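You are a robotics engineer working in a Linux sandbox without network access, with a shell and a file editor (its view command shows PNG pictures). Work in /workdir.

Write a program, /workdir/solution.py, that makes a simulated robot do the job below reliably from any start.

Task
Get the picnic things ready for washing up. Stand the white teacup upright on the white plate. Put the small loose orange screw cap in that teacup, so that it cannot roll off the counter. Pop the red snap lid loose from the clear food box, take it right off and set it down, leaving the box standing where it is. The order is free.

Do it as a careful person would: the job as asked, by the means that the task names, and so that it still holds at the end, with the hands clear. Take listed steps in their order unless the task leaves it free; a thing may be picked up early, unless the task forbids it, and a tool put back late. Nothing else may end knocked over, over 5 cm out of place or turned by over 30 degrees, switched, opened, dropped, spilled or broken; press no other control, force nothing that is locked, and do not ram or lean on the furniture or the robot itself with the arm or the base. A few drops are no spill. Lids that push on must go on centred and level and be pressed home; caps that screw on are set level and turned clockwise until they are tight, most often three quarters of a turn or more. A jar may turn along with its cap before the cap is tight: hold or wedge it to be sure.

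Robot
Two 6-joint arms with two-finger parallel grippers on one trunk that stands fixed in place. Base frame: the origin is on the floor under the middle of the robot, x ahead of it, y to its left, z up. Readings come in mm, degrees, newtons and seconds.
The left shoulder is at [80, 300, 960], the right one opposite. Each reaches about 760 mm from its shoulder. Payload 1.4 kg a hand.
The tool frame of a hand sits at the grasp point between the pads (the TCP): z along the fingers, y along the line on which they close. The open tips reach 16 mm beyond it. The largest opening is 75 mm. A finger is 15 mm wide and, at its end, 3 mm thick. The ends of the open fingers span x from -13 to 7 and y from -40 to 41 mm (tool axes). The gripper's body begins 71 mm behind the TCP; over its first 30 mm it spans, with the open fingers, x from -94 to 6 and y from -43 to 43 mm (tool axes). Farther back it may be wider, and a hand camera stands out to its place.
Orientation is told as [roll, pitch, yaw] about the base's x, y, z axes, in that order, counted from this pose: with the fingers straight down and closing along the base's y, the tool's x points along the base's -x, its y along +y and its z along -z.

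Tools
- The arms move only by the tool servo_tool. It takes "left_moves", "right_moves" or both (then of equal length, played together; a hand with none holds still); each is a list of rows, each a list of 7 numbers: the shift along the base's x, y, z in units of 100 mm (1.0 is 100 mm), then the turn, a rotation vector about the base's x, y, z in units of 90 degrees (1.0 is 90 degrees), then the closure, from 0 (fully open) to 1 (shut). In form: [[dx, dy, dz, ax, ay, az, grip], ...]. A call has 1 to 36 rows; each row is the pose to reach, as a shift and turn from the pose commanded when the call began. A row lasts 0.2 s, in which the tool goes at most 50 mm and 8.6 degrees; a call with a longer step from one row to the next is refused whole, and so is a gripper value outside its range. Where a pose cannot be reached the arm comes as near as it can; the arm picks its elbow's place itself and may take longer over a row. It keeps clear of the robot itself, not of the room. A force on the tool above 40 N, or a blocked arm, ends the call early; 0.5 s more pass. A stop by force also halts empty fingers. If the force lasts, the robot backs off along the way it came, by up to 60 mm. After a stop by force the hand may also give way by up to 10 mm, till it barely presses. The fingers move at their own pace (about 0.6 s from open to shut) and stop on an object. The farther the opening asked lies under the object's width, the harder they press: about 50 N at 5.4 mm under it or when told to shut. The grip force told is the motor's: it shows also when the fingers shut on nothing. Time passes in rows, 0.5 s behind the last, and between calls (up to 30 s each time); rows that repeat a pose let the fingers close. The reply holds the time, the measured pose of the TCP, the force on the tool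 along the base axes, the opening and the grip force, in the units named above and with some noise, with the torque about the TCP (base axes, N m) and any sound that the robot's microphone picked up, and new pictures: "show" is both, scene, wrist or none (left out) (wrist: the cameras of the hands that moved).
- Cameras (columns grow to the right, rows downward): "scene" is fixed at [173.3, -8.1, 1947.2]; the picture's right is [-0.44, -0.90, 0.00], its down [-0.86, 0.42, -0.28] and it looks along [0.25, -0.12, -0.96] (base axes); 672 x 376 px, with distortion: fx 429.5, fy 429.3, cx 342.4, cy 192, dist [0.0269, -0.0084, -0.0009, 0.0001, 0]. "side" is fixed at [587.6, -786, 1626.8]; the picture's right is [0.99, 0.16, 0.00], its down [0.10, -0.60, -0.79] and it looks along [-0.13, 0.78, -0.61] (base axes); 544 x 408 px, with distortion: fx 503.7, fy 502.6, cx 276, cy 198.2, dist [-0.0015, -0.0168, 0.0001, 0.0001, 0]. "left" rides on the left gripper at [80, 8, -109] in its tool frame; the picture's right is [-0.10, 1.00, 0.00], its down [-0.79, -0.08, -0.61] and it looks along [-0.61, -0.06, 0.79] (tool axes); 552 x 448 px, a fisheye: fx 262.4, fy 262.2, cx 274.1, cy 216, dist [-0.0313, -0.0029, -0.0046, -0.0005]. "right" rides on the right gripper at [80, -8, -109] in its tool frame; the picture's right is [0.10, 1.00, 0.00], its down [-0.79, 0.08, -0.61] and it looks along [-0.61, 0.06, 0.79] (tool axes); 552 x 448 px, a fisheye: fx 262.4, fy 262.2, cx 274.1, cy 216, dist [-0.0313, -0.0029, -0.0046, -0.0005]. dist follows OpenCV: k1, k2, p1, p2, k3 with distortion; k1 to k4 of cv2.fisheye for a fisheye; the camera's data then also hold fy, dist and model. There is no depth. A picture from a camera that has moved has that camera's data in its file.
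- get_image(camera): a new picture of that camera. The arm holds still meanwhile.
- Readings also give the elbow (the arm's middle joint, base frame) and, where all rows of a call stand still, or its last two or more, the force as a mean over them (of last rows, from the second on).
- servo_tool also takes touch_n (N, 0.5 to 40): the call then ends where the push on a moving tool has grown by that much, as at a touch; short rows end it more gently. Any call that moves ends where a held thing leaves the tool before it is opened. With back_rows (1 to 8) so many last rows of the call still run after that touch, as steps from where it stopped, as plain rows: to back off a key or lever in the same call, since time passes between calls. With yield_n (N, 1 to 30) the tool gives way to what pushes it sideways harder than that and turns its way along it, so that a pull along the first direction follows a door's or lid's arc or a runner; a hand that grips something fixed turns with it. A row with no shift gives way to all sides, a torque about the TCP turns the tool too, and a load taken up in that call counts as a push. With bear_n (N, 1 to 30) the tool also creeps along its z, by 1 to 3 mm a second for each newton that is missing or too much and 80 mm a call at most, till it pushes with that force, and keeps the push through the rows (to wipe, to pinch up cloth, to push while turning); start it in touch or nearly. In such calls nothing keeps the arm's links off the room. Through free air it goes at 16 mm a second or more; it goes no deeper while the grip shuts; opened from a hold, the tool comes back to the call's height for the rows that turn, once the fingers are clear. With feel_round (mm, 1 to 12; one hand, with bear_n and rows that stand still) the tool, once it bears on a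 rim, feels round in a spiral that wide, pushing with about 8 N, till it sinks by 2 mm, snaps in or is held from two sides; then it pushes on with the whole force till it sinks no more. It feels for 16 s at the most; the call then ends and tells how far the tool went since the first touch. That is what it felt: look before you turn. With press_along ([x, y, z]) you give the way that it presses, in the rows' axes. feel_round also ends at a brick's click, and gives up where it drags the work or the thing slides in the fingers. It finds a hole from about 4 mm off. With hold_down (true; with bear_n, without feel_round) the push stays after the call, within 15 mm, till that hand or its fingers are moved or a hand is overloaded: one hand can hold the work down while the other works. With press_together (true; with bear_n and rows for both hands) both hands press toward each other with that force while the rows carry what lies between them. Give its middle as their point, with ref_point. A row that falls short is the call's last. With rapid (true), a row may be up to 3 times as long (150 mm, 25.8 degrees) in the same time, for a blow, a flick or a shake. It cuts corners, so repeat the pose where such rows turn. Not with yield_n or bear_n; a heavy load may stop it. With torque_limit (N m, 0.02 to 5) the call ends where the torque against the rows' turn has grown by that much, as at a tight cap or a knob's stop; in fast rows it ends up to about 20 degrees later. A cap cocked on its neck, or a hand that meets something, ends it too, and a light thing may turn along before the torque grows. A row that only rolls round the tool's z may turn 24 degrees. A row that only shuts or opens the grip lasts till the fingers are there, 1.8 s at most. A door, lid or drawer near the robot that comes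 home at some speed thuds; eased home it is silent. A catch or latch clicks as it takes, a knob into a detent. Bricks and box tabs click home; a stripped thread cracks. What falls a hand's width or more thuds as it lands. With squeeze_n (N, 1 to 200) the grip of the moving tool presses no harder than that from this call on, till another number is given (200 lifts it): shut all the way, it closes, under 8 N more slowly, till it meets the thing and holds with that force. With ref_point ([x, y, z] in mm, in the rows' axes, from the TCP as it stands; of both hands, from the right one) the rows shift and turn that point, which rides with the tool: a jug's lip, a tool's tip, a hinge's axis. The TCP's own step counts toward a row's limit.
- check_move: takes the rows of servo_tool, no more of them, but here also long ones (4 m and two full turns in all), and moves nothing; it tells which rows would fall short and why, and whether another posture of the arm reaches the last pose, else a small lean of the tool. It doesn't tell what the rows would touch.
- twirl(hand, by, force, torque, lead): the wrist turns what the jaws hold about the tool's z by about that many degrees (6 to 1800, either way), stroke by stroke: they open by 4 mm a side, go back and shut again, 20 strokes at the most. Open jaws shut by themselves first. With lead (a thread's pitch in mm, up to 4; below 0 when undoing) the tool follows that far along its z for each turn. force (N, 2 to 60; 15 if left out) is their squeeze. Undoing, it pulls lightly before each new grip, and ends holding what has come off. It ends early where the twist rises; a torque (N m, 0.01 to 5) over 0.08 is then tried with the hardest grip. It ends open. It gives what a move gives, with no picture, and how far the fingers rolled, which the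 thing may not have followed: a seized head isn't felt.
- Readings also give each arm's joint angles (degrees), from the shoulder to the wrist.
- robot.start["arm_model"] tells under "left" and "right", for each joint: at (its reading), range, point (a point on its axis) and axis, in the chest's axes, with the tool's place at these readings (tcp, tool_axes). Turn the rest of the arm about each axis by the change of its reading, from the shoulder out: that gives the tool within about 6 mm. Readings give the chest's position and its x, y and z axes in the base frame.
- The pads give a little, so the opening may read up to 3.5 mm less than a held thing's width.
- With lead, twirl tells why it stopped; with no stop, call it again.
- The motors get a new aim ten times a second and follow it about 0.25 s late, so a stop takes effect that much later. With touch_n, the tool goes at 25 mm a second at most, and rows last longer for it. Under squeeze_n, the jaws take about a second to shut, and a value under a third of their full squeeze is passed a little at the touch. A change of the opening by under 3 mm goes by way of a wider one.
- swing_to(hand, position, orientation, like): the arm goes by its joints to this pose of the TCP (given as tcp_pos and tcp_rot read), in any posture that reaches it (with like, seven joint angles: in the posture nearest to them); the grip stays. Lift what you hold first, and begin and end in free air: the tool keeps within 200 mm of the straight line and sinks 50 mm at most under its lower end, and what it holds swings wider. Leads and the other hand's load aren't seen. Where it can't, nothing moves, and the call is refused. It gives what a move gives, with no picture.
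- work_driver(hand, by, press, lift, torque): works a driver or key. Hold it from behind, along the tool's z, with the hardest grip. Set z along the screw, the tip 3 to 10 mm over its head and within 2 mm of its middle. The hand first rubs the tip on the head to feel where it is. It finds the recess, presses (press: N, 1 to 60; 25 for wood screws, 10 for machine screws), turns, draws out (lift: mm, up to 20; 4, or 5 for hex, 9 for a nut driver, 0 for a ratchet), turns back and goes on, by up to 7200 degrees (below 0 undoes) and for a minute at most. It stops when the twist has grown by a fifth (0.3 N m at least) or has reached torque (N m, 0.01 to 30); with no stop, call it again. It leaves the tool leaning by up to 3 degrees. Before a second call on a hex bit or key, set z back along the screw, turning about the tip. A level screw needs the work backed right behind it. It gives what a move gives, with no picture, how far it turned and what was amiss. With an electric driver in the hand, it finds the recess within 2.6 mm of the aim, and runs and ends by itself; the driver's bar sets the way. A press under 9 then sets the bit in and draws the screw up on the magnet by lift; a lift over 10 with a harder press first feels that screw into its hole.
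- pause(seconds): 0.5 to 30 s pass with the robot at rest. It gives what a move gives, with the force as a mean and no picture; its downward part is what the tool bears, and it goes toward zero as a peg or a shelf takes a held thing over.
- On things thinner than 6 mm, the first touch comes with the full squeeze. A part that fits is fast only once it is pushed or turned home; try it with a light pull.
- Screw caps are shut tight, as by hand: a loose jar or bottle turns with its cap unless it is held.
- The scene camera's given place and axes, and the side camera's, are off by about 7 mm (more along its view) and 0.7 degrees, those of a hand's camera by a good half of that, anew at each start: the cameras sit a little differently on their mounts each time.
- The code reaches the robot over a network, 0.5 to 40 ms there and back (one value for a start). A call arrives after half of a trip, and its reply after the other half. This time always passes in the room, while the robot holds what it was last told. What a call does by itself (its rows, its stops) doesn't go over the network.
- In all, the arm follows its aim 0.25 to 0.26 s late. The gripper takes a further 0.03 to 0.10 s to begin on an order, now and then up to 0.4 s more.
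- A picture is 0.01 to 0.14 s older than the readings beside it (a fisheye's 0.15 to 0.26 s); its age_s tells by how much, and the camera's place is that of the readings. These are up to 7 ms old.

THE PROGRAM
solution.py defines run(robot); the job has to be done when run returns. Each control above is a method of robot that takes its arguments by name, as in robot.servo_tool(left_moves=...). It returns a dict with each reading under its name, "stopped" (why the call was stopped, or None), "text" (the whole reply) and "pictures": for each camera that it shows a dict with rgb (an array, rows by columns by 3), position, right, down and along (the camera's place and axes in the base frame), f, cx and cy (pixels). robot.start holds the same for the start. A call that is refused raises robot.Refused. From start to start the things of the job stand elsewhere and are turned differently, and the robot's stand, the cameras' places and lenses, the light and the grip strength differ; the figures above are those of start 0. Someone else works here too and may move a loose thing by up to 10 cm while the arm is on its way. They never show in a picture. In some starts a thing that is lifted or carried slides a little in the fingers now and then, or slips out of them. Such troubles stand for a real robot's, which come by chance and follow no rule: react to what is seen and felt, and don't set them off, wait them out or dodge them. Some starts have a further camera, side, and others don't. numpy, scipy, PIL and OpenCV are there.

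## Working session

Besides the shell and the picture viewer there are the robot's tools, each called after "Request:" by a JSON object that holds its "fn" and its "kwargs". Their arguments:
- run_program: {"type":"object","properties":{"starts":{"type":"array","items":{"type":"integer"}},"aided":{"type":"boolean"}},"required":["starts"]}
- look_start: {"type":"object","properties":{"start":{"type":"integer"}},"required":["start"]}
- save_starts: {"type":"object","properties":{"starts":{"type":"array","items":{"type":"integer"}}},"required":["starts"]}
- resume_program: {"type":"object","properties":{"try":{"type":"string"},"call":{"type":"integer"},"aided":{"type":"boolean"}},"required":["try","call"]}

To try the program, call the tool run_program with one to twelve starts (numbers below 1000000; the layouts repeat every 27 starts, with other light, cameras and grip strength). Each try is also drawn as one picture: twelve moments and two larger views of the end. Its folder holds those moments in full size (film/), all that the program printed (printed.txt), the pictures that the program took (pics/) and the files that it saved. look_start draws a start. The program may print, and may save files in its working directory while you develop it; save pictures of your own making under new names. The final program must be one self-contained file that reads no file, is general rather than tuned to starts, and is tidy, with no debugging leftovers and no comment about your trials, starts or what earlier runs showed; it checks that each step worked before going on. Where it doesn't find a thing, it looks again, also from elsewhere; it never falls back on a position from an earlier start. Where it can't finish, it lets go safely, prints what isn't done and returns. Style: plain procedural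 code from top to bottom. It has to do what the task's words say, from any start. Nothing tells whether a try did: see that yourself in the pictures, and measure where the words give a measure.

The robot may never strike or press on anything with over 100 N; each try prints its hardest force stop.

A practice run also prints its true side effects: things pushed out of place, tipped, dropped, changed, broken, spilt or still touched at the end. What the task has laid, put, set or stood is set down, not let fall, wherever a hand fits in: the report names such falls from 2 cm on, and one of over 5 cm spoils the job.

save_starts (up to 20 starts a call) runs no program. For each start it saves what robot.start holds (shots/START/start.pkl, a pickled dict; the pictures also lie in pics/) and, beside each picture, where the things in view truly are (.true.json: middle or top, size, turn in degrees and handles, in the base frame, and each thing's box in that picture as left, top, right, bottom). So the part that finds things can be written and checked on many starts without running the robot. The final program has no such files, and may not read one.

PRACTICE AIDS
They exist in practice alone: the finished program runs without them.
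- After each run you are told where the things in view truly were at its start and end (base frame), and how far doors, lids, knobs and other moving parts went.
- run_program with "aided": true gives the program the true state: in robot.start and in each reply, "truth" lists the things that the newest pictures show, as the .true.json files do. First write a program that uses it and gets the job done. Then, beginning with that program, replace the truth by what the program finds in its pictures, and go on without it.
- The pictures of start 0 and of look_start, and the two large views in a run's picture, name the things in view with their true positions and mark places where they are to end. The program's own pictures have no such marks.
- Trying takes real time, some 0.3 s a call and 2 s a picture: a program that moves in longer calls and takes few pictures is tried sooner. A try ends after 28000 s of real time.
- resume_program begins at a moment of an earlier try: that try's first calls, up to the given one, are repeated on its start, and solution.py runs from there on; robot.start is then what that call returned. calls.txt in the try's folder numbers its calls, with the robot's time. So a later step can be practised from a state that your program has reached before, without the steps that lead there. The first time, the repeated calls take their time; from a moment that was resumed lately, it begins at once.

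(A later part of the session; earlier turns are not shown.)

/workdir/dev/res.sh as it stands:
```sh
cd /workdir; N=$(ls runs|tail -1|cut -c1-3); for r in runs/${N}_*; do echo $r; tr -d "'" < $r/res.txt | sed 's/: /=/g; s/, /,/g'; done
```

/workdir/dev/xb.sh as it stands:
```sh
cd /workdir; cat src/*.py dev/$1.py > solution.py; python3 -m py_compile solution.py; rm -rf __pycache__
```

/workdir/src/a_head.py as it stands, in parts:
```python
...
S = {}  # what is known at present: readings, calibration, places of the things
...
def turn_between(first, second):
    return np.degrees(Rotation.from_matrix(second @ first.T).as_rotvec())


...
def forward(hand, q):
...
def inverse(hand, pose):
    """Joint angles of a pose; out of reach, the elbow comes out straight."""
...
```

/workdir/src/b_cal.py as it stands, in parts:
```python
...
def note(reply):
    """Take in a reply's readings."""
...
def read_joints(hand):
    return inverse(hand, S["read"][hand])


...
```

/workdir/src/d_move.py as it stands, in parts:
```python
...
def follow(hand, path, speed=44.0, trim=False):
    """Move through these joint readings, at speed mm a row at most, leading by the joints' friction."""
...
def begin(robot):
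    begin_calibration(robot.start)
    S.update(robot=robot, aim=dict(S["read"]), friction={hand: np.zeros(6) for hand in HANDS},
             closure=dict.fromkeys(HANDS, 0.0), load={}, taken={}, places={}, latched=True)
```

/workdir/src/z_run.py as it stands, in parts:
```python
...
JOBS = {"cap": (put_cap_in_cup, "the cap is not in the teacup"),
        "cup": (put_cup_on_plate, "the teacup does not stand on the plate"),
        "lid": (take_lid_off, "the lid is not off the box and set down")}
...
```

```bash
cd /workdir; n=$(grep -n "open 66.4" /tmp/l.txt | head -1 | cut -d: -f1); sed -n "$((n-18)),$((n))p" /tmp/l.txt | cut -c1-150;  python3 - <<'E'
import numpy as np
np.set_printoptions(suppress=True,linewidth=200,precision=1)
L=[l.split() for l in open('/workdir/runs/043_start16/joints.txt')]
for i,l in enumerate(L):
    a=np.array(l[1:43],float).reshape(7,6)
    if l[0]=='right' and abs(a[4]-a[2]).max()>1.5: print(i,'goal',a[2],'aim-goal',a[3]-a[2],'got-goal',a[4]-a[2],l[43:])
E
```

```text
  check box [577.4, -352.5, 965.0, 86.3] off [7.5, 0.1, 0.0, -4.0] share 90
  TRUE check box [587.0, -352.0, 944.0] -93.0 0 lid [588.0, -351.0, 975.0] -93.0 0
   travel right lift 0 spare 0.2 to [-38.4, 44.5, 54.5, 73.4, 139.5, -94.4]
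      r t 163.9 [513.1, -459.6, 996.0] open 75.2 F [-3.9, 3.9, -1.0]  
  check box [577.7, -352.7, 965.0, 86.4] off [0.2, -0.2, 0.0, 0.2] share 89
  TRUE check box [587.0, -352.0, 944.0] -93.0 0 lid [588.0, -351.0, 975.0] -93.0 0
      r t 166.7 [520.7, -454.1, 946.9] open 75.1 F [-6.4, 4.3, 0.9]  
      r t 168.8 [528.8, -440.5, 946.8] open 75.2 F [-7.2, 2.4, 3.4]  
      r t 172.0 [537.6, -426.4, 947.0] open 75.1 F [-6.3, 2.7, 3.2]  
      r t 173.1 [549.1, -422.5, 947.2] open 75.2 F [-8.0, 3.1, 1.2]  
      r t 174.0 [553.6, -421.9, 947.6] open 75.2 F [-1.2, -1.3, 2.1]  
    settled 5.0 after 2
      r t 176.8 [550.3, -420.1, 951.4] open 74.7 F [0.6, -1.3, 4.6]  
      r t 177.7 [550.6, -417.2, 948.1] open 75.1 F [-7.5, 2.6, 1.8]  
      r t 178.6 [554.8, -413.9, 947.5] open 75.1 F [-7.4, 3.3, 1.4]  
    settled 7.0 after 2
      r t 179.5 [549.4, -413.2, 950.0] open 74.6 F [6.6, -5.5, 6.7]  
      r t 181.1 [547.1, -411.7, 949.1] open 67.1 F [6.1, -4.3, 6.4]  
      r t 182.2 [547.5, -411.0, 950.7] open 66.4 F [-0.5, -0.7, 0.8]  
14 goal [-5.6 25.3 78.8 30.2 91.3  1.7] aim-goal [ 0.2  0.8  0.2 -0.2 -0.1  0.1] got-goal [-0.2 -0.1 -0.5 -1.7  0.1  0. ] ['0', '0', '8']
22 goal [-29.4  55.7  46.7  73.2 135.7 -90.6] aim-goal [ 0.4 -0.8  0.6 -0.6 -0.1 -0.5] got-goal [ 0.1 -0.4  1.8 -1.5  0.1 -0.4] ['0', '0', '4']
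26 goal [-30.7  63.6  31.3  86.4 135.5 -82.1] aim-goal [ 0.   0.6 -0.5  0.2 -0.3  0.1] got-goal [ 0.4 -0.5  0.4 -3.5 -0.  -0.4] ['0', '0', '6']
27 goal [-30.9  63.6  31.3  86.4 135.4 -82.1] aim-goal [-0.3  1.2 -0.9  3.7 -0.3  0.5] got-goal [ 0.1  0.5 -1.6 -4.5  0.4  0.2] ['1', '0', '15']
28 goal [-30.9  63.6  31.3  86.3 135.5 -82.1] aim-goal [-0.4  0.1  0.7  5.8 -0.7 -0.1] got-goal [-0.4  0.2  0.1 -3.4  0.3 -0.2] ['1', '0', '15']
34 goal [-30.7  56.6  44.3  75.1 132.8 -89.6] aim-goal [ 0.  -0.7 -0.5 -0.4  0.8 -0.3] got-goal [ 0.   0.2 -1.5  0.3 -0.  -0. ] ['1', '0', '15']
53 goal [-30.8  64.6  30.6  86.3 135.6 -80.8] aim-goal [-0.   0.3 -0.3  0.2 -0.3  0. ] got-goal [ 0.3 -0.3 -0.2 -3.6 -0.1 -0.7] ['0', '0', '6']
54 goal [-30.9  64.7  30.5  86.4 135.5 -80.8] aim-goal [-0.3  0.6  0.6  3.8 -0.2  0.7] got-goal [ 0.  -1.   1.7 -3.3  0.4 -0.4] ['1', '0', '15']
55 goal [-30.9  64.6  30.6  86.4 135.7 -80.8] aim-goal [-0.3  1.7 -1.1  4.6 -0.6  1.1] got-goal [-0.  -0.  -0.5 -3.5  0.2 -0. ] ['1', '0', '15']
56 goal [-37.7  44.   54.1  74.2 135.6 -95.1] aim-goal [-0.  -0.8  0.4 -0.6 -0.  -0.5] got-goal [-0.7 -3.6 10.2 -5.2  0.6  1.3] ['0', '0', '12']
57 goal [-38.4  44.5  54.5  73.4 139.5 -94.4] aim-goal [ 0.5  0.8 -0.7  0.7  0.1 -0.5] got-goal [-0.3 -3.9  9.7 -4.4 -0.4  1.2] ['0', '0', '44.0']
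58 goal [-36.5  57.3  43.9  79.9 139.5 -83. ] aim-goal [ 0.5  0.8 -0.7  0.7  0.4  0. ] got-goal [-0.9 -4.7 11.  -4.8 -0.1  1.3] ['0', '0', '15']
59 goal [-34.2  59.4  41.3  80.7 139.5 -82.7] aim-goal [ 0.5  0.8 -0.7  0.7  0.5 -0.5] got-goal [-1.3 -6.3 12.8 -6.   0.2  0.2] ['0', '0', '12']
60 goal [-32.2  58.7  42.7  78.1 139.6 -85.1] aim-goal [ 0.4  0.8 -0.7  0.7 -0.1 -0.5] got-goal [-1.2 -6.  11.9 -5.4 -0.5  0.2] ['0', '0', '8']
61 goal [-32.2  58.7  42.8  78.1 139.3 -85.1] aim-goal [  1.6   6.8 -12.6   6.1   0.5  -0.8] got-goal [-0.1 -2.5  5.4 -2.5  0.1  0. ] ['1', '0', '15']
62 goal [-32.2  58.7  42.7  78.2 139.5 -85.1] aim-goal [  1.7   9.3 -18.    8.5   0.4  -0.8] got-goal [ 0.3 -1.2  2.9 -1.7 -0.  -0.3] ['1', '0', '15']
63 goal [-31.2  58.   44.   76.6 139.5 -86.5] aim-goal [ 0.4  0.8 -0.7  0.6  0.4 -0.5] got-goal [-0.9 -5.3 10.1 -7.1  0.9  1. ] ['0', '0', '4']
64 goal [-31.4  57.9  44.1  76.4 139.6 -86.5] aim-goal [  1.4   6.1 -10.8   7.8  -0.5  -1.5] got-goal [-0.3 -2.6  5.8 -2.2  0.2 -0.1] ['1', '0', '15']
65 goal [-31.2  58.   44.   76.6 139.4 -86.5] aim-goal [  1.7   8.8 -16.6   9.9  -0.7  -0.9] got-goal [ 0.2 -1.3  3.1 -0.9 -0.2 -0. ] ['1', '0', '15']
66 goal [-31.   56.7  47.1  75.6 139.2 -86.5] aim-goal [ 0.2  0.8 -0.7  0.7 -0.3  0.1] got-goal [-0.5 -5.1  9.  -7.3  0.6  0.5] ['0', '0', '44.0']
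67 goal [-38.1  45.   54.   73.7 139.3 -94. ] aim-goal [ 0.  -0.3  0.2 -0.2 -0.5 -0. ] got-goal [-0.1 -1.7  9.5 -6.8 -0.3  0.5] ['0', '0', '12']
68 goal [-5.6 23.9 72.1 38.4 91.7  1.3] aim-goal [ 0.4  0.8  0.2 -0.1 -0.5  0.1] got-goal [ 0.5 -2.4  9.9 -7.1 -0.6 -0.4] ['0', '0', '44.0']
69 goal [-5.3 23.6 81.4 29.5 91.4  1.6] aim-goal [-0.   0.8 -0.7 -0.1  0.   0.4] got-goal [ 0.1 -2.9  6.  -9.4 -0.3 -0.4] ['0', '0', '8']
70 goal [-5.3 24.3 69.3 40.8 91.4  1.6] aim-goal [-0.1  0.8 -0.7  0.7  0.4  0.5] got-goal [ 0.  -3.  10.3 -7.4  0.2  0.1] ['0', '0', '15.0']
71 goal [-36.9  46.8  49.   81.  135.6 -88.5] aim-goal [-0.2  0.8 -0.7  0.7  0.4 -0. ] got-goal [-0.4 -3.4 10.4 -7.  -0.1  0.4] ['0', '0', '44.0']
72 goal [-34.7  57.3  42.3  81.7 135.4 -82.1] aim-goal [ 0.3  0.8 -0.7  0.6  0.5  0.1] got-goal [-0.9 -4.  10.6 -6.3  0.2 -0.3] ['0', '0', '15']
73 goal [-32.4  57.8  42.7  80.1 135.5 -82.8] aim-goal [ 0.4  0.8 -0.7  0.6 -0.1 -0.2] got-goal [-1.4 -4.4  9.7 -5.5 -1.3 -0.3] ['0', '0', '12']
74 goal [-30.2  56.7  44.9  77.1 135.6 -85.8] aim-goal [ 0.4  0.8 -0.7  0.7  0.6 -0.2] got-goal [-1.3 -4.6  9.7 -5.7 -1.3 -0.1] ['0', '0', '8']
75 goal [-30.2  56.7  45.   77.1 135.6 -85.8] aim-goal [  1.8   5.4 -10.4   6.4   1.9   0.4] got-goal [ 0.7 -1.1  3.8 -2.5  0.6 -0.1] ['1', '0', '15']
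76 goal [-30.2  56.7  44.9  77.3 135.9 -85.8] aim-goal [  1.1   6.5 -14.2   8.8   1.2   0.5] got-goal [ 0.6 -0.2  1.9 -1.3  0.5  0.3] ['1', '0', '15']
77 goal [-29.3  56.2  46.   75.9 135.9 -86.9] aim-goal [ 0.4 -0.3 -0.7 -0.2 -0.1 -0. ] got-goal [-0.3 -4.7  9.4 -7.9  0.2 -0.1] ['0', '0', '4']
78 goal [-29.4  56.1  46.1  75.7 135.8 -87.1] aim-goal [  0.8   4.4 -10.1   7.7  -0.3  -0.1] got-goal [ 0.2 -1.   3.3 -1.9 -0.2 -0. ] ['1', '0', '15']
79 goal [-29.3  56.2  46.   75.9 135.6 -87.1] aim-goal [  0.4   5.4 -13.5   9.6   0.3  -0. ] got-goal [ 0.1 -0.5  2.1 -0.6 -0.   0.1] ['1', '0', '15']
80 goal [-29.2  55.7  48.1  75.3 135.6 -87.1] aim-goal [ 0.1  0.8 -0.7  0.7  0.4 -0.1] got-goal [-0.2 -3.4  6.3 -5.9  0.6 -0.1] ['0', '0', '44.0']
81 goal [-30.8  64.2  32.2  86.4 136.5 -78.3] aim-goal [ 0.1  0.8 -0.7  0.7 -0.6  0.6] got-goal [ 0.6 -7.2 14.5 -8.   2.1 -2.6] ['0', '0', '6']
82 goal [-30.8  64.3  32.1  86.5 136.5 -78. ] aim-goal [ -0.6   8.  -15.2   8.6  -2.7   3.2] got-goal [ 0.6 -3.8  8.  -3.8  1.5 -0.9] ['1', '0', '15']
83 goal [-30.8  64.3  32.1  86.5 136.2 -78. ] aim-goal [ -1.2  11.9 -21.2   5.   -4.2   4. ] got-goal [ 0.4 -2.3  5.6 -3.1  1.6 -1.6] ['1', '0', '15']
84 goal [-37.6  44.2  54.   74.3 135.7 -94.9] aim-goal [-0.5 -0.3  0.2 -0.1 -0.5 -0. ] got-goal [-0.6 -1.7  9.7 -6.5 -0.4  0.9] ['0', '0', '12']
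85 goal [-36.   45.1  52.   76.6 135.5 -93. ] aim-goal [ 0.2  0.8 -0.7  0.6  0.1  0. ] got-goal [-0.5 -2.6 10.3 -7.1 -0.1  0.1] ['0', '0', '44.0']
86 goal [-33.8  56.   44.8  80.1 135.5 -82.7] aim-goal [ 0.4  0.8 -0.7  0.6  0.2  0.1] got-goal [-0.7 -3.6  9.7 -5.9 -0.2 -0.5] ['0', '0', '15']
87 goal [-31.8  58.7  41.1  81.7 135.4 -81.9] aim-goal [ 0.4  0.8 -0.7  0.6  0.3  0.5] got-goal [-1.3 -4.7 10.3 -5.7 -0.8  0. ] ['0', '0', '12']
88 goal [-29.7  57.3  44.1  78.3 135.6 -84.6] aim-goal [ 0.4  0.8 -0.7  0.7  0.5 -0.1] got-goal [-1.4 -4.8  9.9 -5.6 -1.1  0.1] ['0', '0', '8']
89 goal [-29.7  57.2  44.1  78.1 135.6 -84.9] aim-goal [  1.9   5.6 -10.6   6.3   1.7  -0.2] got-goal [ 0.7 -1.3  3.9 -2.7  0.2 -0.4] ['1', '0', '15']
91 goal [-28.8  56.7  45.3  76.8 136.  -85.9] aim-goal [ 0.4 -0.3  0.2 -0.2 -0.1 -0.2] got-goal [-0.4 -4.5  9.  -7.8  0.3  0. ] ['0', '0', '4']
92 goal [-28.9  56.6  45.3  76.6 135.8 -86.2] aim-goal [ 0.8  4.2 -8.8  7.6 -0.3 -0.2] got-goal [-0.1 -1.7  4.7 -2.5  0.2 -0.1] ['1', '0', '15']
93 goal [-28.8  56.7  45.3  76.8 135.7 -86.2] aim-goal [  0.9   5.9 -13.5  10.1  -0.5   0.4] got-goal [ 0.2 -1.   3.1 -1.3 -0.2  0.1] ['1', '0', '15']
94 goal [-28.6  55.6  48.3  75.5 135.6 -86.1] aim-goal [ 0.2  0.8 -0.7  0.6 -0.3  0.3] got-goal [-0.2 -3.3  6.  -5.6  0.3  0.2] ['0', '0', '44.0']
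97 goal [-2.6 24.4 80.2 29.7 91.3  1.6] aim-goal [ 0.2 -0.8  0.7 -0.6 -0.5 -0.4] got-goal [-0.2  0.  -1.6  0.5  0.4  0.3] ['0', '0', '8']
106 goal [-30.4  72.7  19.   87.7 135.4 -80.5] aim-goal [-0.3  0.5 -0.7  0.6 -0.1  0.5] got-goal [ 0.2 -1.9 -2.4 -7.4  2.  -2.8] ['0', '0', '6']
107 goal [-30.7  72.8  19.   87.7 135.4 -80.2] aim-goal [-0.5  2.4  2.4  7.4 -2.   3.3] got-goal [ 0.3 -3.9  2.1 -8.   3.   1.6] ['1', '0', '15']
108 goal [-30.7  72.7  19.   87.7 135.4 -80.2] aim-goal [-0.8  6.4  0.2  8.  -5.   1.7] got-goal [ 0.2  0.9 -5.  -5.3  3.9 -2.7] ['1', '0', '15']
109 goal [-35.4  66.9  19.   87.7 139.7 -75.6] aim-goal [-0.2 -0.5  0.4  0.4  0.3  0.3] got-goal [-0.1 -2.9  5.4 -5.9 -1.   0.5] ['0', '0', '15.0']
110 goal [-42.   2.  91.  82.  90.   0.] aim-goal [-0.2 -0.3  0.2  0.7 -0.   0.3] got-goal [  1.2  15.6 -17.6  -0.6  13.4 -18. ] ['0', '0', '44.0']
```

```bash
cd /workdir; cat > dev/x4.py <<'E'
def run(robot):
    begin(robot)
    S.update(done=dict.fromkeys(JOBS, False), lid_lifted=False, cup_passed=False)
    hand="right"
    f=open("res.txt","w",buffering=1)
    def go(q):
        q=np.array(q,float)
        try: follow(hand,[q],20)
        except RuntimeError as e: print("ERR",e,file=f)
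        t=[l for l in S["reply"]["text"].split("\n") if not re.match(r"(left_|right_(tcp|cont|wri|open|fing|joint|elb)|t:|chest)",l)]
        print(q.tolist(),(read_joints(hand)-q).round(1).tolist(),S["reply"]["right_joint angles"],t,file=f)
    base=[-42,30,50,70,135,-80]
    go(base)
    for w in (80,83,86,87.5): go([-42,30,40,w,135,-80])
    go(base)
    for w in (80,84,87.5): go([-42,40,25,w,135,-80])
    go(base)
    for w in (80,84,87.5): go([-42,40,19,w,135,-80])
    go(base)
    for w in (84,87.5): go([-42,30,40,w,120,-90])
    go(base)
    for w in (84,87.5): go([-42,30,40,w,140,-95])
    go(base)
    for w in (84,87.5): go([-42,30,40,w,90,0])
    go(base)
E
sh dev/xb.sh x4
```

```text
(no output)
```

Request:
{"fn": "run_program", "kwargs": {"starts": [16], "aided": true}}

```text
start 16: the program ran to its end; ended at 44 s after 24 calls; force stops 0; side effects: none; picture: runs/044_start16/film.png
truly, at the start (base frame, mm): teacup middle [464.0, 68.0, 945.0], turned -178.0 degrees; side plate middle [620.0, -110.0, 924.0], turned -90.0 degrees; orange bottle cap middle [467.0, -342.0, 922.0], turned 17.0 degrees; food box middle [580.0, -350.0, 944.0], turned -90.0 degrees; blue snack bag middle [482.0, 506.0, 940.0], turned 166.0 degrees; lid middle [580.0, -350.0, 973.0], turned -90.0 degrees; towel drawer middle [629.0, 299.0, 783.0], slid to -0.0 (shut 0.0, open 450.0)
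truly, at the end (base frame, mm): teacup middle [464.0, 68.0, 945.0], turned -178.0 degrees; side plate middle [620.0, -110.0, 924.0], turned -90.0 degrees; orange bottle cap middle [467.0, -342.0, 922.0], turned 17.0 degrees; food box middle [580.0, -350.0, 944.0], turned -90.0 degrees; lid middle [580.0, -350.0, 973.0], turned -90.0 degrees; kitchen scale tare button middle [694.0, -475.0, 933.0], slid to -0.0 (shut 0.0, open 2.0); blue snack bag middle [482.0, 506.0, 940.0], turned 166.0 degrees; slice of bread middle [719.0, -620.0, 933.0]; bread board middle [720.0, -620.0, 920.0], turned -90.0 degrees; kitchen scale middle [780.0, -420.0, 923.0], turned -90.0 degrees; towel drawer middle [629.0, 299.0, 783.0], slid to -0.0 (shut 0.0, open 450.0)
truly, parts that move: towel drawer slides from 0 (shut) to 450 (open) mm: -0 at the start, -0 to -0 on the way, -0 at the end; kitchen scale tare button slides from 0 (shut) to 2 (open) mm: -0 at the start, -0 to -0 on the way, -0 at the end; toaster cancel button slides from 0 (shut) to 2 (open) mm: -0 at the start, -0 to -0 on the way, -0 at the end; kettle switch turns from 0 (shut) to 14 (open) degrees: 0 at the start, 0 to 0 on the way, 0 at the end
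```

```bash
cd /workdir; sh dev/res.sh | cut -c1-330
```

```text
runs/044_start16
[-42.0,30.0,50.0,70.0,135.0,-80.0] [-0.1,-0.3,0.2,-0.6,-0.1,-0.0] [-42.1,29.8,0.0,50.0,69.5,45.1,79.9] ["right joints allow a turn about the tools z of=[30.0,-40.0]"]
[-42.0,30.0,40.0,80.0,135.0,-80.0] [0.2,0.1,0.5,-0.6,-0.1,-0.3] [-41.8,30.2,0.0,40.3,79.6,45.1,80.3] ["right joints allow a turn about the tools z of=[30.0,-10.0]"]
[-42.0,30.0,40.0,83.0,135.0,-80.0] [-0.1,-0.1,-0.1,0.2,-0.0,0.1] [-42.1,30.1,0.0,39.5,83.4,45.0,79.9] ["right joints allow a turn about the tools z of=[30.0,-10.0]"]
[-42.0,30.0,40.0,86.0,135.0,-80.0] [-0.1,0.7,-0.3,1.1,0.2,0.1] [-42.1,30.7,0.0,39.7,87.0,44.9,80.0] ["right joints allow a turn about the tools z of=[30.0,0.0]"]
[-42.0,30.0,40.0,87.5,135.0,-80.0] [0.1,0.2,1.0,-0.4,-0.2,-0.3] [-41.9,30.1,0.0,41.1,87.1,45.2,80.4] ["right joints allow a turn about the tools z of=[30.0,0.0]"]
[-42.0,30.0,50.0,70.0,135.0,-80.0] [-0.0,-0.5,0.1,0.5,0.4,-0.0] [-42.0,29.5,0.0,50.0,70.6,44.6,80.0] ["right joints allow a turn about the tools z of=[30.0,-40.0]"]
[-42.0,40.0,25.0,80.0,135.0,-80.0] [0.0,-0.6,1.0,-0.9,0.1,0.0] [-42.0,39.2,0.0,26.3,78.9,44.9,80.0] ["right joints allow a turn about the tools z of=[30.0,0.0]"]
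[-42.0,40.0,25.0,84.0,135.0,-80.0] [-0.1,0.2,1.8,-0.6,0.1,0.1] [-42.0,40.4,0.0,26.3,83.7,44.9,80.0] ["right joints allow a turn about the tools z of=[30.0,0.0]"]
[-42.0,40.0,25.0,87.5,135.0,-80.0] [0.2,-0.1,-0.1,-2.1,-0.2,-0.3] [-41.8,40.1,0.0,24.4,85.7,45.2,80.3] ["right joints allow a turn about the tools z of=[30.0,0.0]"]
[-42.0,30.0,50.0,70.0,135.0,-80.0] [0.1,0.3,0.1,0.1,-0.1,0.1] [-41.9,30.2,0.0,50.2,70.1,45.1,79.9] ["right joints allow a turn about the tools z of=[30.0,-40.0]"]
[-42.0,40.0,19.0,80.0,135.0,-80.0] [-0.1,-0.9,2.1,-1.0,0.2,-0.2] [-42.1,39.5,0.0,20.1,79.5,44.8,80.2] ["right joints allow a turn about the tools z of=[30.0,0.0]"]
[-42.0,40.0,19.0,84.0,135.0,-80.0] [0.1,-0.6,1.8,-0.6,-0.2,-0.2] [-41.9,39.6,0.0,20.4,83.7,45.1,80.1] ["right joints allow a turn about the tools z of=[30.0,0.0]"]
[-42.0,40.0,19.0,87.5,135.0,-80.0] [-0.1,0.8,-0.1,-1.4,0.1,0.2] [-42.1,40.2,0.0,20.0,85.5,44.9,79.9] ["right joints allow a turn about the tools z of=[30.0,0.0]"]
[-42.0,30.0,50.0,70.0,135.0,-80.0] [0.1,0.6,0.6,0.2,-0.0,0.0] [-41.9,30.6,0.0,50.4,70.4,45.0,79.9] ["right joints allow a turn about the tools z of=[30.0,-40.0]"]
[-42.0,30.0,40.0,84.0,120.0,-90.0] [0.1,-0.9,-0.0,0.3,0.1,0.1] [-41.9,29.1,0.0,39.9,84.3,59.9,89.9] ["right joints allow a turn about the tools z of=[20.0,-10.0]"]
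[-42.0,30.0,40.0,87.5,120.0,-90.0] [-0.1,-0.5,-0.1,-1.1,-0.2,-0.0] [-42.1,29.6,0.0,39.8,86.6,60.1,90.0] ["right joints allow a turn about the tools z of=[20.0,0.0]"]
[-42.0,30.0,50.0,70.0,135.0,-80.0] [0.1,0.7,0.2,0.5,-0.3,-0.1] [-41.9,30.6,0.0,50.4,70.4,45.3,80.2] ["right joints allow a turn about the tools z of=[30.0,-40.0]"]
[-42.0,30.0,40.0,84.0,140.0,-95.0] [-0.1,-0.0,-0.3,0.2,0.1,0.3] [-42.1,30.1,0.0,39.4,84.4,39.9,94.7] ["right joints allow a turn about the tools z of=[20.0,-10.0]"]
[-42.0,30.0,40.0,87.5,140.0,-95.0] [0.1,-0.0,0.8,-0.6,-0.1,-0.5] [-41.9,30.0,0.0,40.6,87.0,40.1,95.5] ["right joints allow a turn about the tools z of=[20.0,0.0]"]
[-42.0,30.0,50.0,70.0,135.0,-80.0] [-0.2,-0.1,0.9,-0.0,0.4,-0.1] [-42.1,29.9,0.0,50.8,70.1,44.6,80.1] ["right joints allow a turn about the tools z of=[30.0,-40.0]"]
[-42.0,30.0,40.0,84.0,90.0,0.0] [0.2,0.8,0.6,0.1,-0.1,-0.3] [-41.8,30.7,0.0,40.7,84.1,90.1,0.3] ["right joints allow a turn about the tools z of=[120.0,-120.0]"]
[-42.0,30.0,40.0,87.5,90.0,0.0] [-0.0,0.5,-0.9,-1.5,-0.1,-0.1] [-42.1,30.3,0.0,39.5,85.8,90.1,0.0] ["right joints allow a turn about the tools z of=[120.0,-120.0]"]
[-42.0,30.0,50.0,70.0,135.0,-80.0] [-0.2,-0.4,0.2,0.1,-0.3,0.3] [-42.1,29.5,0.0,50.4,69.9,45.3,79.8] ["right joints allow a turn about the tools z of=[30.0,-40.0]"]
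```

```bash
cd /workdir; n=$(grep -n "t 163.9" /tmp/l.txt | head -1 | cut -d: -f1); sed -n "$((n-14)),$((n))p" /tmp/l.txt | cut -c1-250; python3 - <<'E'
import numpy as np
np.set_printoptions(suppress=True,linewidth=200,precision=1)
L=[l.split() for l in open('/workdir/runs/043_start16/joints.txt')]
for i in range(52,58):
    l=L[i]
    a=np.array(l[1:43],float).reshape(7,6)
    print(i,'start',a[0],'aim0',a[1],'aim1',a[3],'got',a[4],l[43:])
E
ls runs/043_start16/pics | head -5; sed -n 95,108p runs/043_start16/calls.txt
```

```text
      r t 149.0 [569.6, -414.7, 948.6] open 74.5 F [-3.7, 3.6, -0.9]  
      r t 150.1 [568.8, -413.9, 944.8] open 74.5 F [-5.2, 3.7, -0.3]  
    settled 1.9 after 2
      r t 151.0 [568.8, -413.9, 944.8] open 74.5 F [-4.7, 3.3, -0.2]  
      r t 152.6 [568.7, -414.0, 942.6] open 68.7 F [-3.1, 2.5, -0.3]  
      r t 154.3 [567.1, -419.4, 945.4] open 68.2 F [5.9, -2.5, 1.4]  
      r t 155.4 [561.7, -419.8, 943.7] open 68.4 F [7.4, -2.7, 4.1]  
      r t 156.3 [565.5, -422.9, 944.9] open 68.3 F [-8.5, 9.3, -1.1]  
    settled 11.0 after 2
      r t 158.1 [568.7, -423.7, 946.9] open 75.2 F [-0.8, 1.2, 0.1]  
      r t 162.3 [510.8, -460.7, 989.5] open 75.2 F [2.7, -3.5, -0.3]  
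  check box [577.4, -352.5, 965.0, 86.3] off [7.5, 0.1, 0.0, -4.0] share 90
  TRUE check box [587.0, -352.0, 944.0] -93.0 0 lid [588.0, -351.0, 975.0] -93.0 0
   travel right lift 0 spare 0.2 to [-38.4, 44.5, 54.5, 73.4, 139.5, -94.4]
      r t 163.9 [513.1, -459.6, 996.0] open 75.2 F [-3.9, 3.9, -1.0]  
52 start [-29.7  56.4  45.8  72.1 135.7 -91.1] aim0 [-29.6  56.8  45.5  72.2 135.5 -90.8] aim1 [-29.6  56.8  45.5  72.2 135.5 -90.8] got [-29.7  56.4  45.8  72.1 135.7 -91.1] ['0', '0', '44.0']
53 start [-29.8  56.7  45.8  72.  135.8 -90.8] aim0 [-29.6  56.8  45.5  72.2 135.5 -90.8] aim1 [-30.8  64.9  30.3  86.5 135.3 -80.8] got [-30.5  64.3  30.4  82.6 135.6 -81.5] ['0', '0', '6']
54 start [-30.5  64.3  30.4  82.6 135.6 -81.5] aim0 [-30.8  64.9  30.3  86.5 135.3 -80.8] aim1 [-31.2  65.3  31.1  90.2 135.3 -80. ] got [-30.9  63.6  32.2  83.1 135.9 -81.2] ['1', '0', '15']
55 start [-30.9  63.6  32.2  83.1 135.9 -81.2] aim0 [-31.2  65.3  31.1  87.7 135.3 -80. ] aim1 [-31.3  66.3  29.5  91.  135.  -79.6] got [-31.   64.6  30.1  82.9 135.9 -80.8] ['1', '0', '15']
56 start [-30.8  64.2  30.3  81.6 136.  -81.4] aim0 [-30.8  64.2  30.3  81.6 136.  -81.4] aim1 [-37.7  43.2  54.4  73.5 135.6 -95.7] got [-38.4  40.5  64.3  69.  136.2 -93.8] ['0', '0', '12']
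57 start [-38.4  40.5  64.3  69.  136.2 -93.8] aim0 [-37.7  43.2  54.4  73.5 135.6 -95.7] aim1 [-37.9  45.3  53.8  74.  139.6 -94.9] got [-38.7  40.6  64.3  69.  139.2 -93.2] ['0', '0', '44.0']
000_left.json
000_left.png
000_right.json
000_right.png
000_scene.json
95 149.0 s servo_tool
96 150.1 s servo_tool
97 151.0 s servo_tool
98 152.6 s servo_tool
99 154.3 s servo_tool
100 155.4 s servo_tool
101 156.3 s servo_tool
102 158.1 s servo_tool
103 162.3 s servo_tool
104 162.3 s get_image
105 163.9 s servo_tool
106 163.9 s get_image
107 166.7 s servo_tool
108 168.8 s servo_tool
```

```bash
cd /workdir; grep -rhi -o "[^|]*out of reach[^|]*" runs/*/log.txt runs/*/printed.txt 2>/dev/null | grep -v "TROUBLE\|Trouble" | sort | uniq -c | sort -rn | head -5 | cut -c1-400; cat > dev/x4.py <<'E'
def run(robot):
    begin(robot)
    hand="right"
    f=open("res.txt","w",buffering=1)
    def raw(q,n=6):
        q=np.array(q,float); q0=inverse(hand,S["aim"][hand]); place,rot=S["aim"][hand]
        part=[forward(hand,x) for x in np.linspace(q0,q,n)[1:]]+[forward(hand,q)]
        reply=robot.servo_tool(right_moves=[[*((p - place) / 100), *(turn_between(rot, r) / 90), 0] for p, r in part]); note(reply); S["aim"][hand]=part[-1]
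        t=[l for l in reply["text"].split("\n") if not re.match(r"(left_|right_(tcp|cont|wri|open|fing|joint|elb)|t:|chest|right joints allow)",l)]
        print(q.tolist(),(read_joints(hand)-q).round(1).tolist(),reply["stopped"],[k for k in reply if not re.match("left_|right_|chest",k)],t,file=f)
    base=[-42,30,50,70,135,-80]
    follow(hand,[np.array(base,float)],30)
    for w in (90,93,97,104):
        raw([-42,30,45,w,135,-80],9); raw([-42,30,45,w,135,-80]); raw(base,12)
E
sh dev/xb.sh x4
```

```text
     19        right hand out of reach, approached as far as the arm can: row 1 (row 1: joint 6 at its end (1 is at the shoulder); short by 15.0 mm and 2.0 degrees)
     13        right hand out of reach, approached as far as the arm can: row 1 (row 1: joint 6 at its end (1 is at the shoulder); short by 16.0 mm and 2.0 degrees)
     11        right hand out of reach, approached as far as the arm can: row 1 (row 1: joint 6 at its end (1 is at the shoulder); short by 17.0 mm and 2.0 degrees)
      9        right hand out of reach, approached as far as the arm can: row 1 (row 1: joint 6 at its end (1 is at the shoulder); short by 27.0 mm and 4.0 degrees)
      8        right hand out of reach, approached as far as the arm can: row 1 (row 1: joint 6 at its end (1 is at the shoulder); short by 4.0 mm and 4.0 degrees)
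```

Request:
{"fn": "run_program", "kwargs": {"starts": [16]}}

```text
start 16: the program ran to its end; ended at 34 s after 14 calls; force stops 0; side effects: none; picture: runs/045_start16/film.png
truly, at the start (base frame, mm): teacup middle [464.0, 68.0, 945.0], turned -178.0 degrees; side plate middle [620.0, -110.0, 924.0], turned -90.0 degrees; orange bottle cap middle [467.0, -342.0, 922.0], turned 17.0 degrees; food box middle [580.0, -350.0, 944.0], turned -90.0 degrees; blue snack bag middle [482.0, 506.0, 940.0], turned 166.0 degrees; lid middle [580.0, -350.0, 973.0], turned -90.0 degrees; towel drawer middle [629.0, 299.0, 783.0], slid to -0.0 (shut 0.0, open 450.0)
truly, at the end (base frame, mm): teacup middle [464.0, 68.0, 945.0], turned -178.0 degrees; side plate middle [620.0, -110.0, 924.0], turned -90.0 degrees; orange bottle cap middle [467.0, -342.0, 922.0], turned 17.0 degrees; food box middle [580.0, -350.0, 944.0], turned -90.0 degrees; lid middle [580.0, -350.0, 973.0], turned -90.0 degrees; kitchen scale tare button middle [694.0, -475.0, 933.0], slid to -0.0 (shut 0.0, open 2.0); blue snack bag middle [482.0, 506.0, 940.0], turned 166.0 degrees; slice of bread middle [719.0, -620.0, 933.0]; bread board middle [720.0, -620.0, 920.0], turned -90.0 degrees; kitchen scale middle [780.0, -420.0, 923.0], turned -90.0 degrees; towel drawer middle [629.0, 299.0, 783.0], slid to -0.0 (shut 0.0, open 450.0); cereal bowl middle [920.0, -600.0, 948.0], turned -90.0 degrees; egg middle [920.0, -600.0, 943.0], turned -90.0 degrees; toaster browning dial middle [732.0, -860.0, 952.0], turned to 100.0 degrees (shut 0.0, open 250.0); kettle switch middle [783.0, -188.0, 952.0], turned to 0.0 degrees (shut 0.0, open 14.0); lid middle [975.0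, -460.0, 1127.0], turned -90.0 degrees
truly, parts that move: towel drawer slides from 0 (shut) to 450 (open) mm: -0 at the start, -0 to -0 on the way, -0 at the end; kitchen scale tare button slides from 0 (shut) to 2 (open) mm: -0 at the start, -0 to -0 on the way, -0 at the end; toaster cancel button slides from 0 (shut) to 2 (open) mm: -0 at the start, -0 to -0 on the way, -0 at the end; kettle switch turns from 0 (shut) to 14 (open) degrees: 0 at the start, 0 to 0 on the way, 0 at the end; toaster browning dial turns from 0 (shut) to 250 (open) degrees: 100 at the start, 100 to 100 on the way, 100 at the end
```

```bash
cd /workdir; sh dev/res.sh | cut -c1-520
```

```text
runs/045_start16
[-42.0,30.0,45.0,90.0,135.0,-80.0] [0.1,-0.6,2.8,-2.8,-0.2,-0.2] None [stopped,text,t,"right joints allow a turn about the tools z of",pictures] []
[-42.0,30.0,45.0,90.0,135.0,-80.0] [0.1,-0.6,2.7,-2.8,-0.2,-0.2] None [stopped,text,t,"right joints allow a turn about the tools z of",pictures] [right_mean force=[3.61,-4.14,2.67]]
[-42.0,30.0,50.0,70.0,135.0,-80.0] [0.1,-0.3,0.1,0.6,-0.0,-0.2] None [stopped,text,t,"right joints allow a turn about the tools z of",pictures] []
[-42.0,30.0,45.0,93.0,135.0,-80.0] [0.1,-1.3,4.3,-5.9,-0.2,-0.7] None [stopped,text,t,right hand out of reach,approached as far as the arm can,"right joints allow a turn about the tools z of",pictures] [right hand out of reach,approached as far as the arm can=row 8 (row 8=joint 4 at its end (1 is at the shoulder); short by 7.0 mm and 3.0 degrees)]
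[-42.0,30.0,45.0,93.0,135.0,-80.0] [0.1,-1.2,4.1,-5.6,-0.1,-0.6] None [stopped,text,t,"right joints allow a turn about the tools z of",pictures] [right_mean force=[3.24,-3.98,2.79]]
[-42.0,30.0,50.0,70.0,135.0,-80.0] [0.1,-1.2,3.4,-4.8,0.2,-0.5] None [stopped,text,t,"right joints allow a turn about the tools z of",pictures] []
[-42.0,30.0,45.0,97.0,135.0,-80.0] [0.1,-2.0,6.4,-10.1,-0.1,-1.1] None [stopped,text,t,right hand out of reach,approached as far as the arm can,"right joints allow a turn about the tools z of",pictures] [right hand out of reach,approached as far as the arm can=row 8 (row 8=joint 4 at its end (1 is at the shoulder); short by 8.0 mm and 3.0 degrees)]
[-42.0,30.0,45.0,97.0,135.0,-80.0] [0.1,-1.8,6.1,-9.8,-0.1,-1.0] None [stopped,text,t,"right joints allow a turn about the tools z of",pictures] [right_mean force=[3.41,-4.26,2.99]]
[-42.0,30.0,50.0,70.0,135.0,-80.0] [0.1,-2.3,6.3,-9.9,0.2,-1.1] None [stopped,text,t,"right joints allow a turn about the tools z of",pictures] []
[-42.0,30.0,45.0,104.0,135.0,-80.0] [0.1,-2.5,7.6,-16.6,-0.2,-1.1] None [stopped,text,t,right hand out of reach,approached as far as the arm can,"right joints allow a turn about the tools z of",pictures] [right hand out of reach,approached as far as the arm can=row 7 (row 7=joint 4 at its end (1 is at the shoulder); short by 6.0 mm and 2.0 degrees)]
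[-42.0,30.0,45.0,104.0,135.0,-80.0] [0.1,-2.5,7.6,-16.6,-0.2,-1.1] None [stopped,text,t,"right joints allow a turn about the tools z of",pictures] [right_mean force=[0.84,-1.14,0.14]]
[-42.0,30.0,50.0,70.0,135.0,-80.0] [0.1,-2.4,9.4,-18.7,0.2,-1.2] None [stopped,text,t,"right joints allow a turn about the tools z of",pictures] []
```

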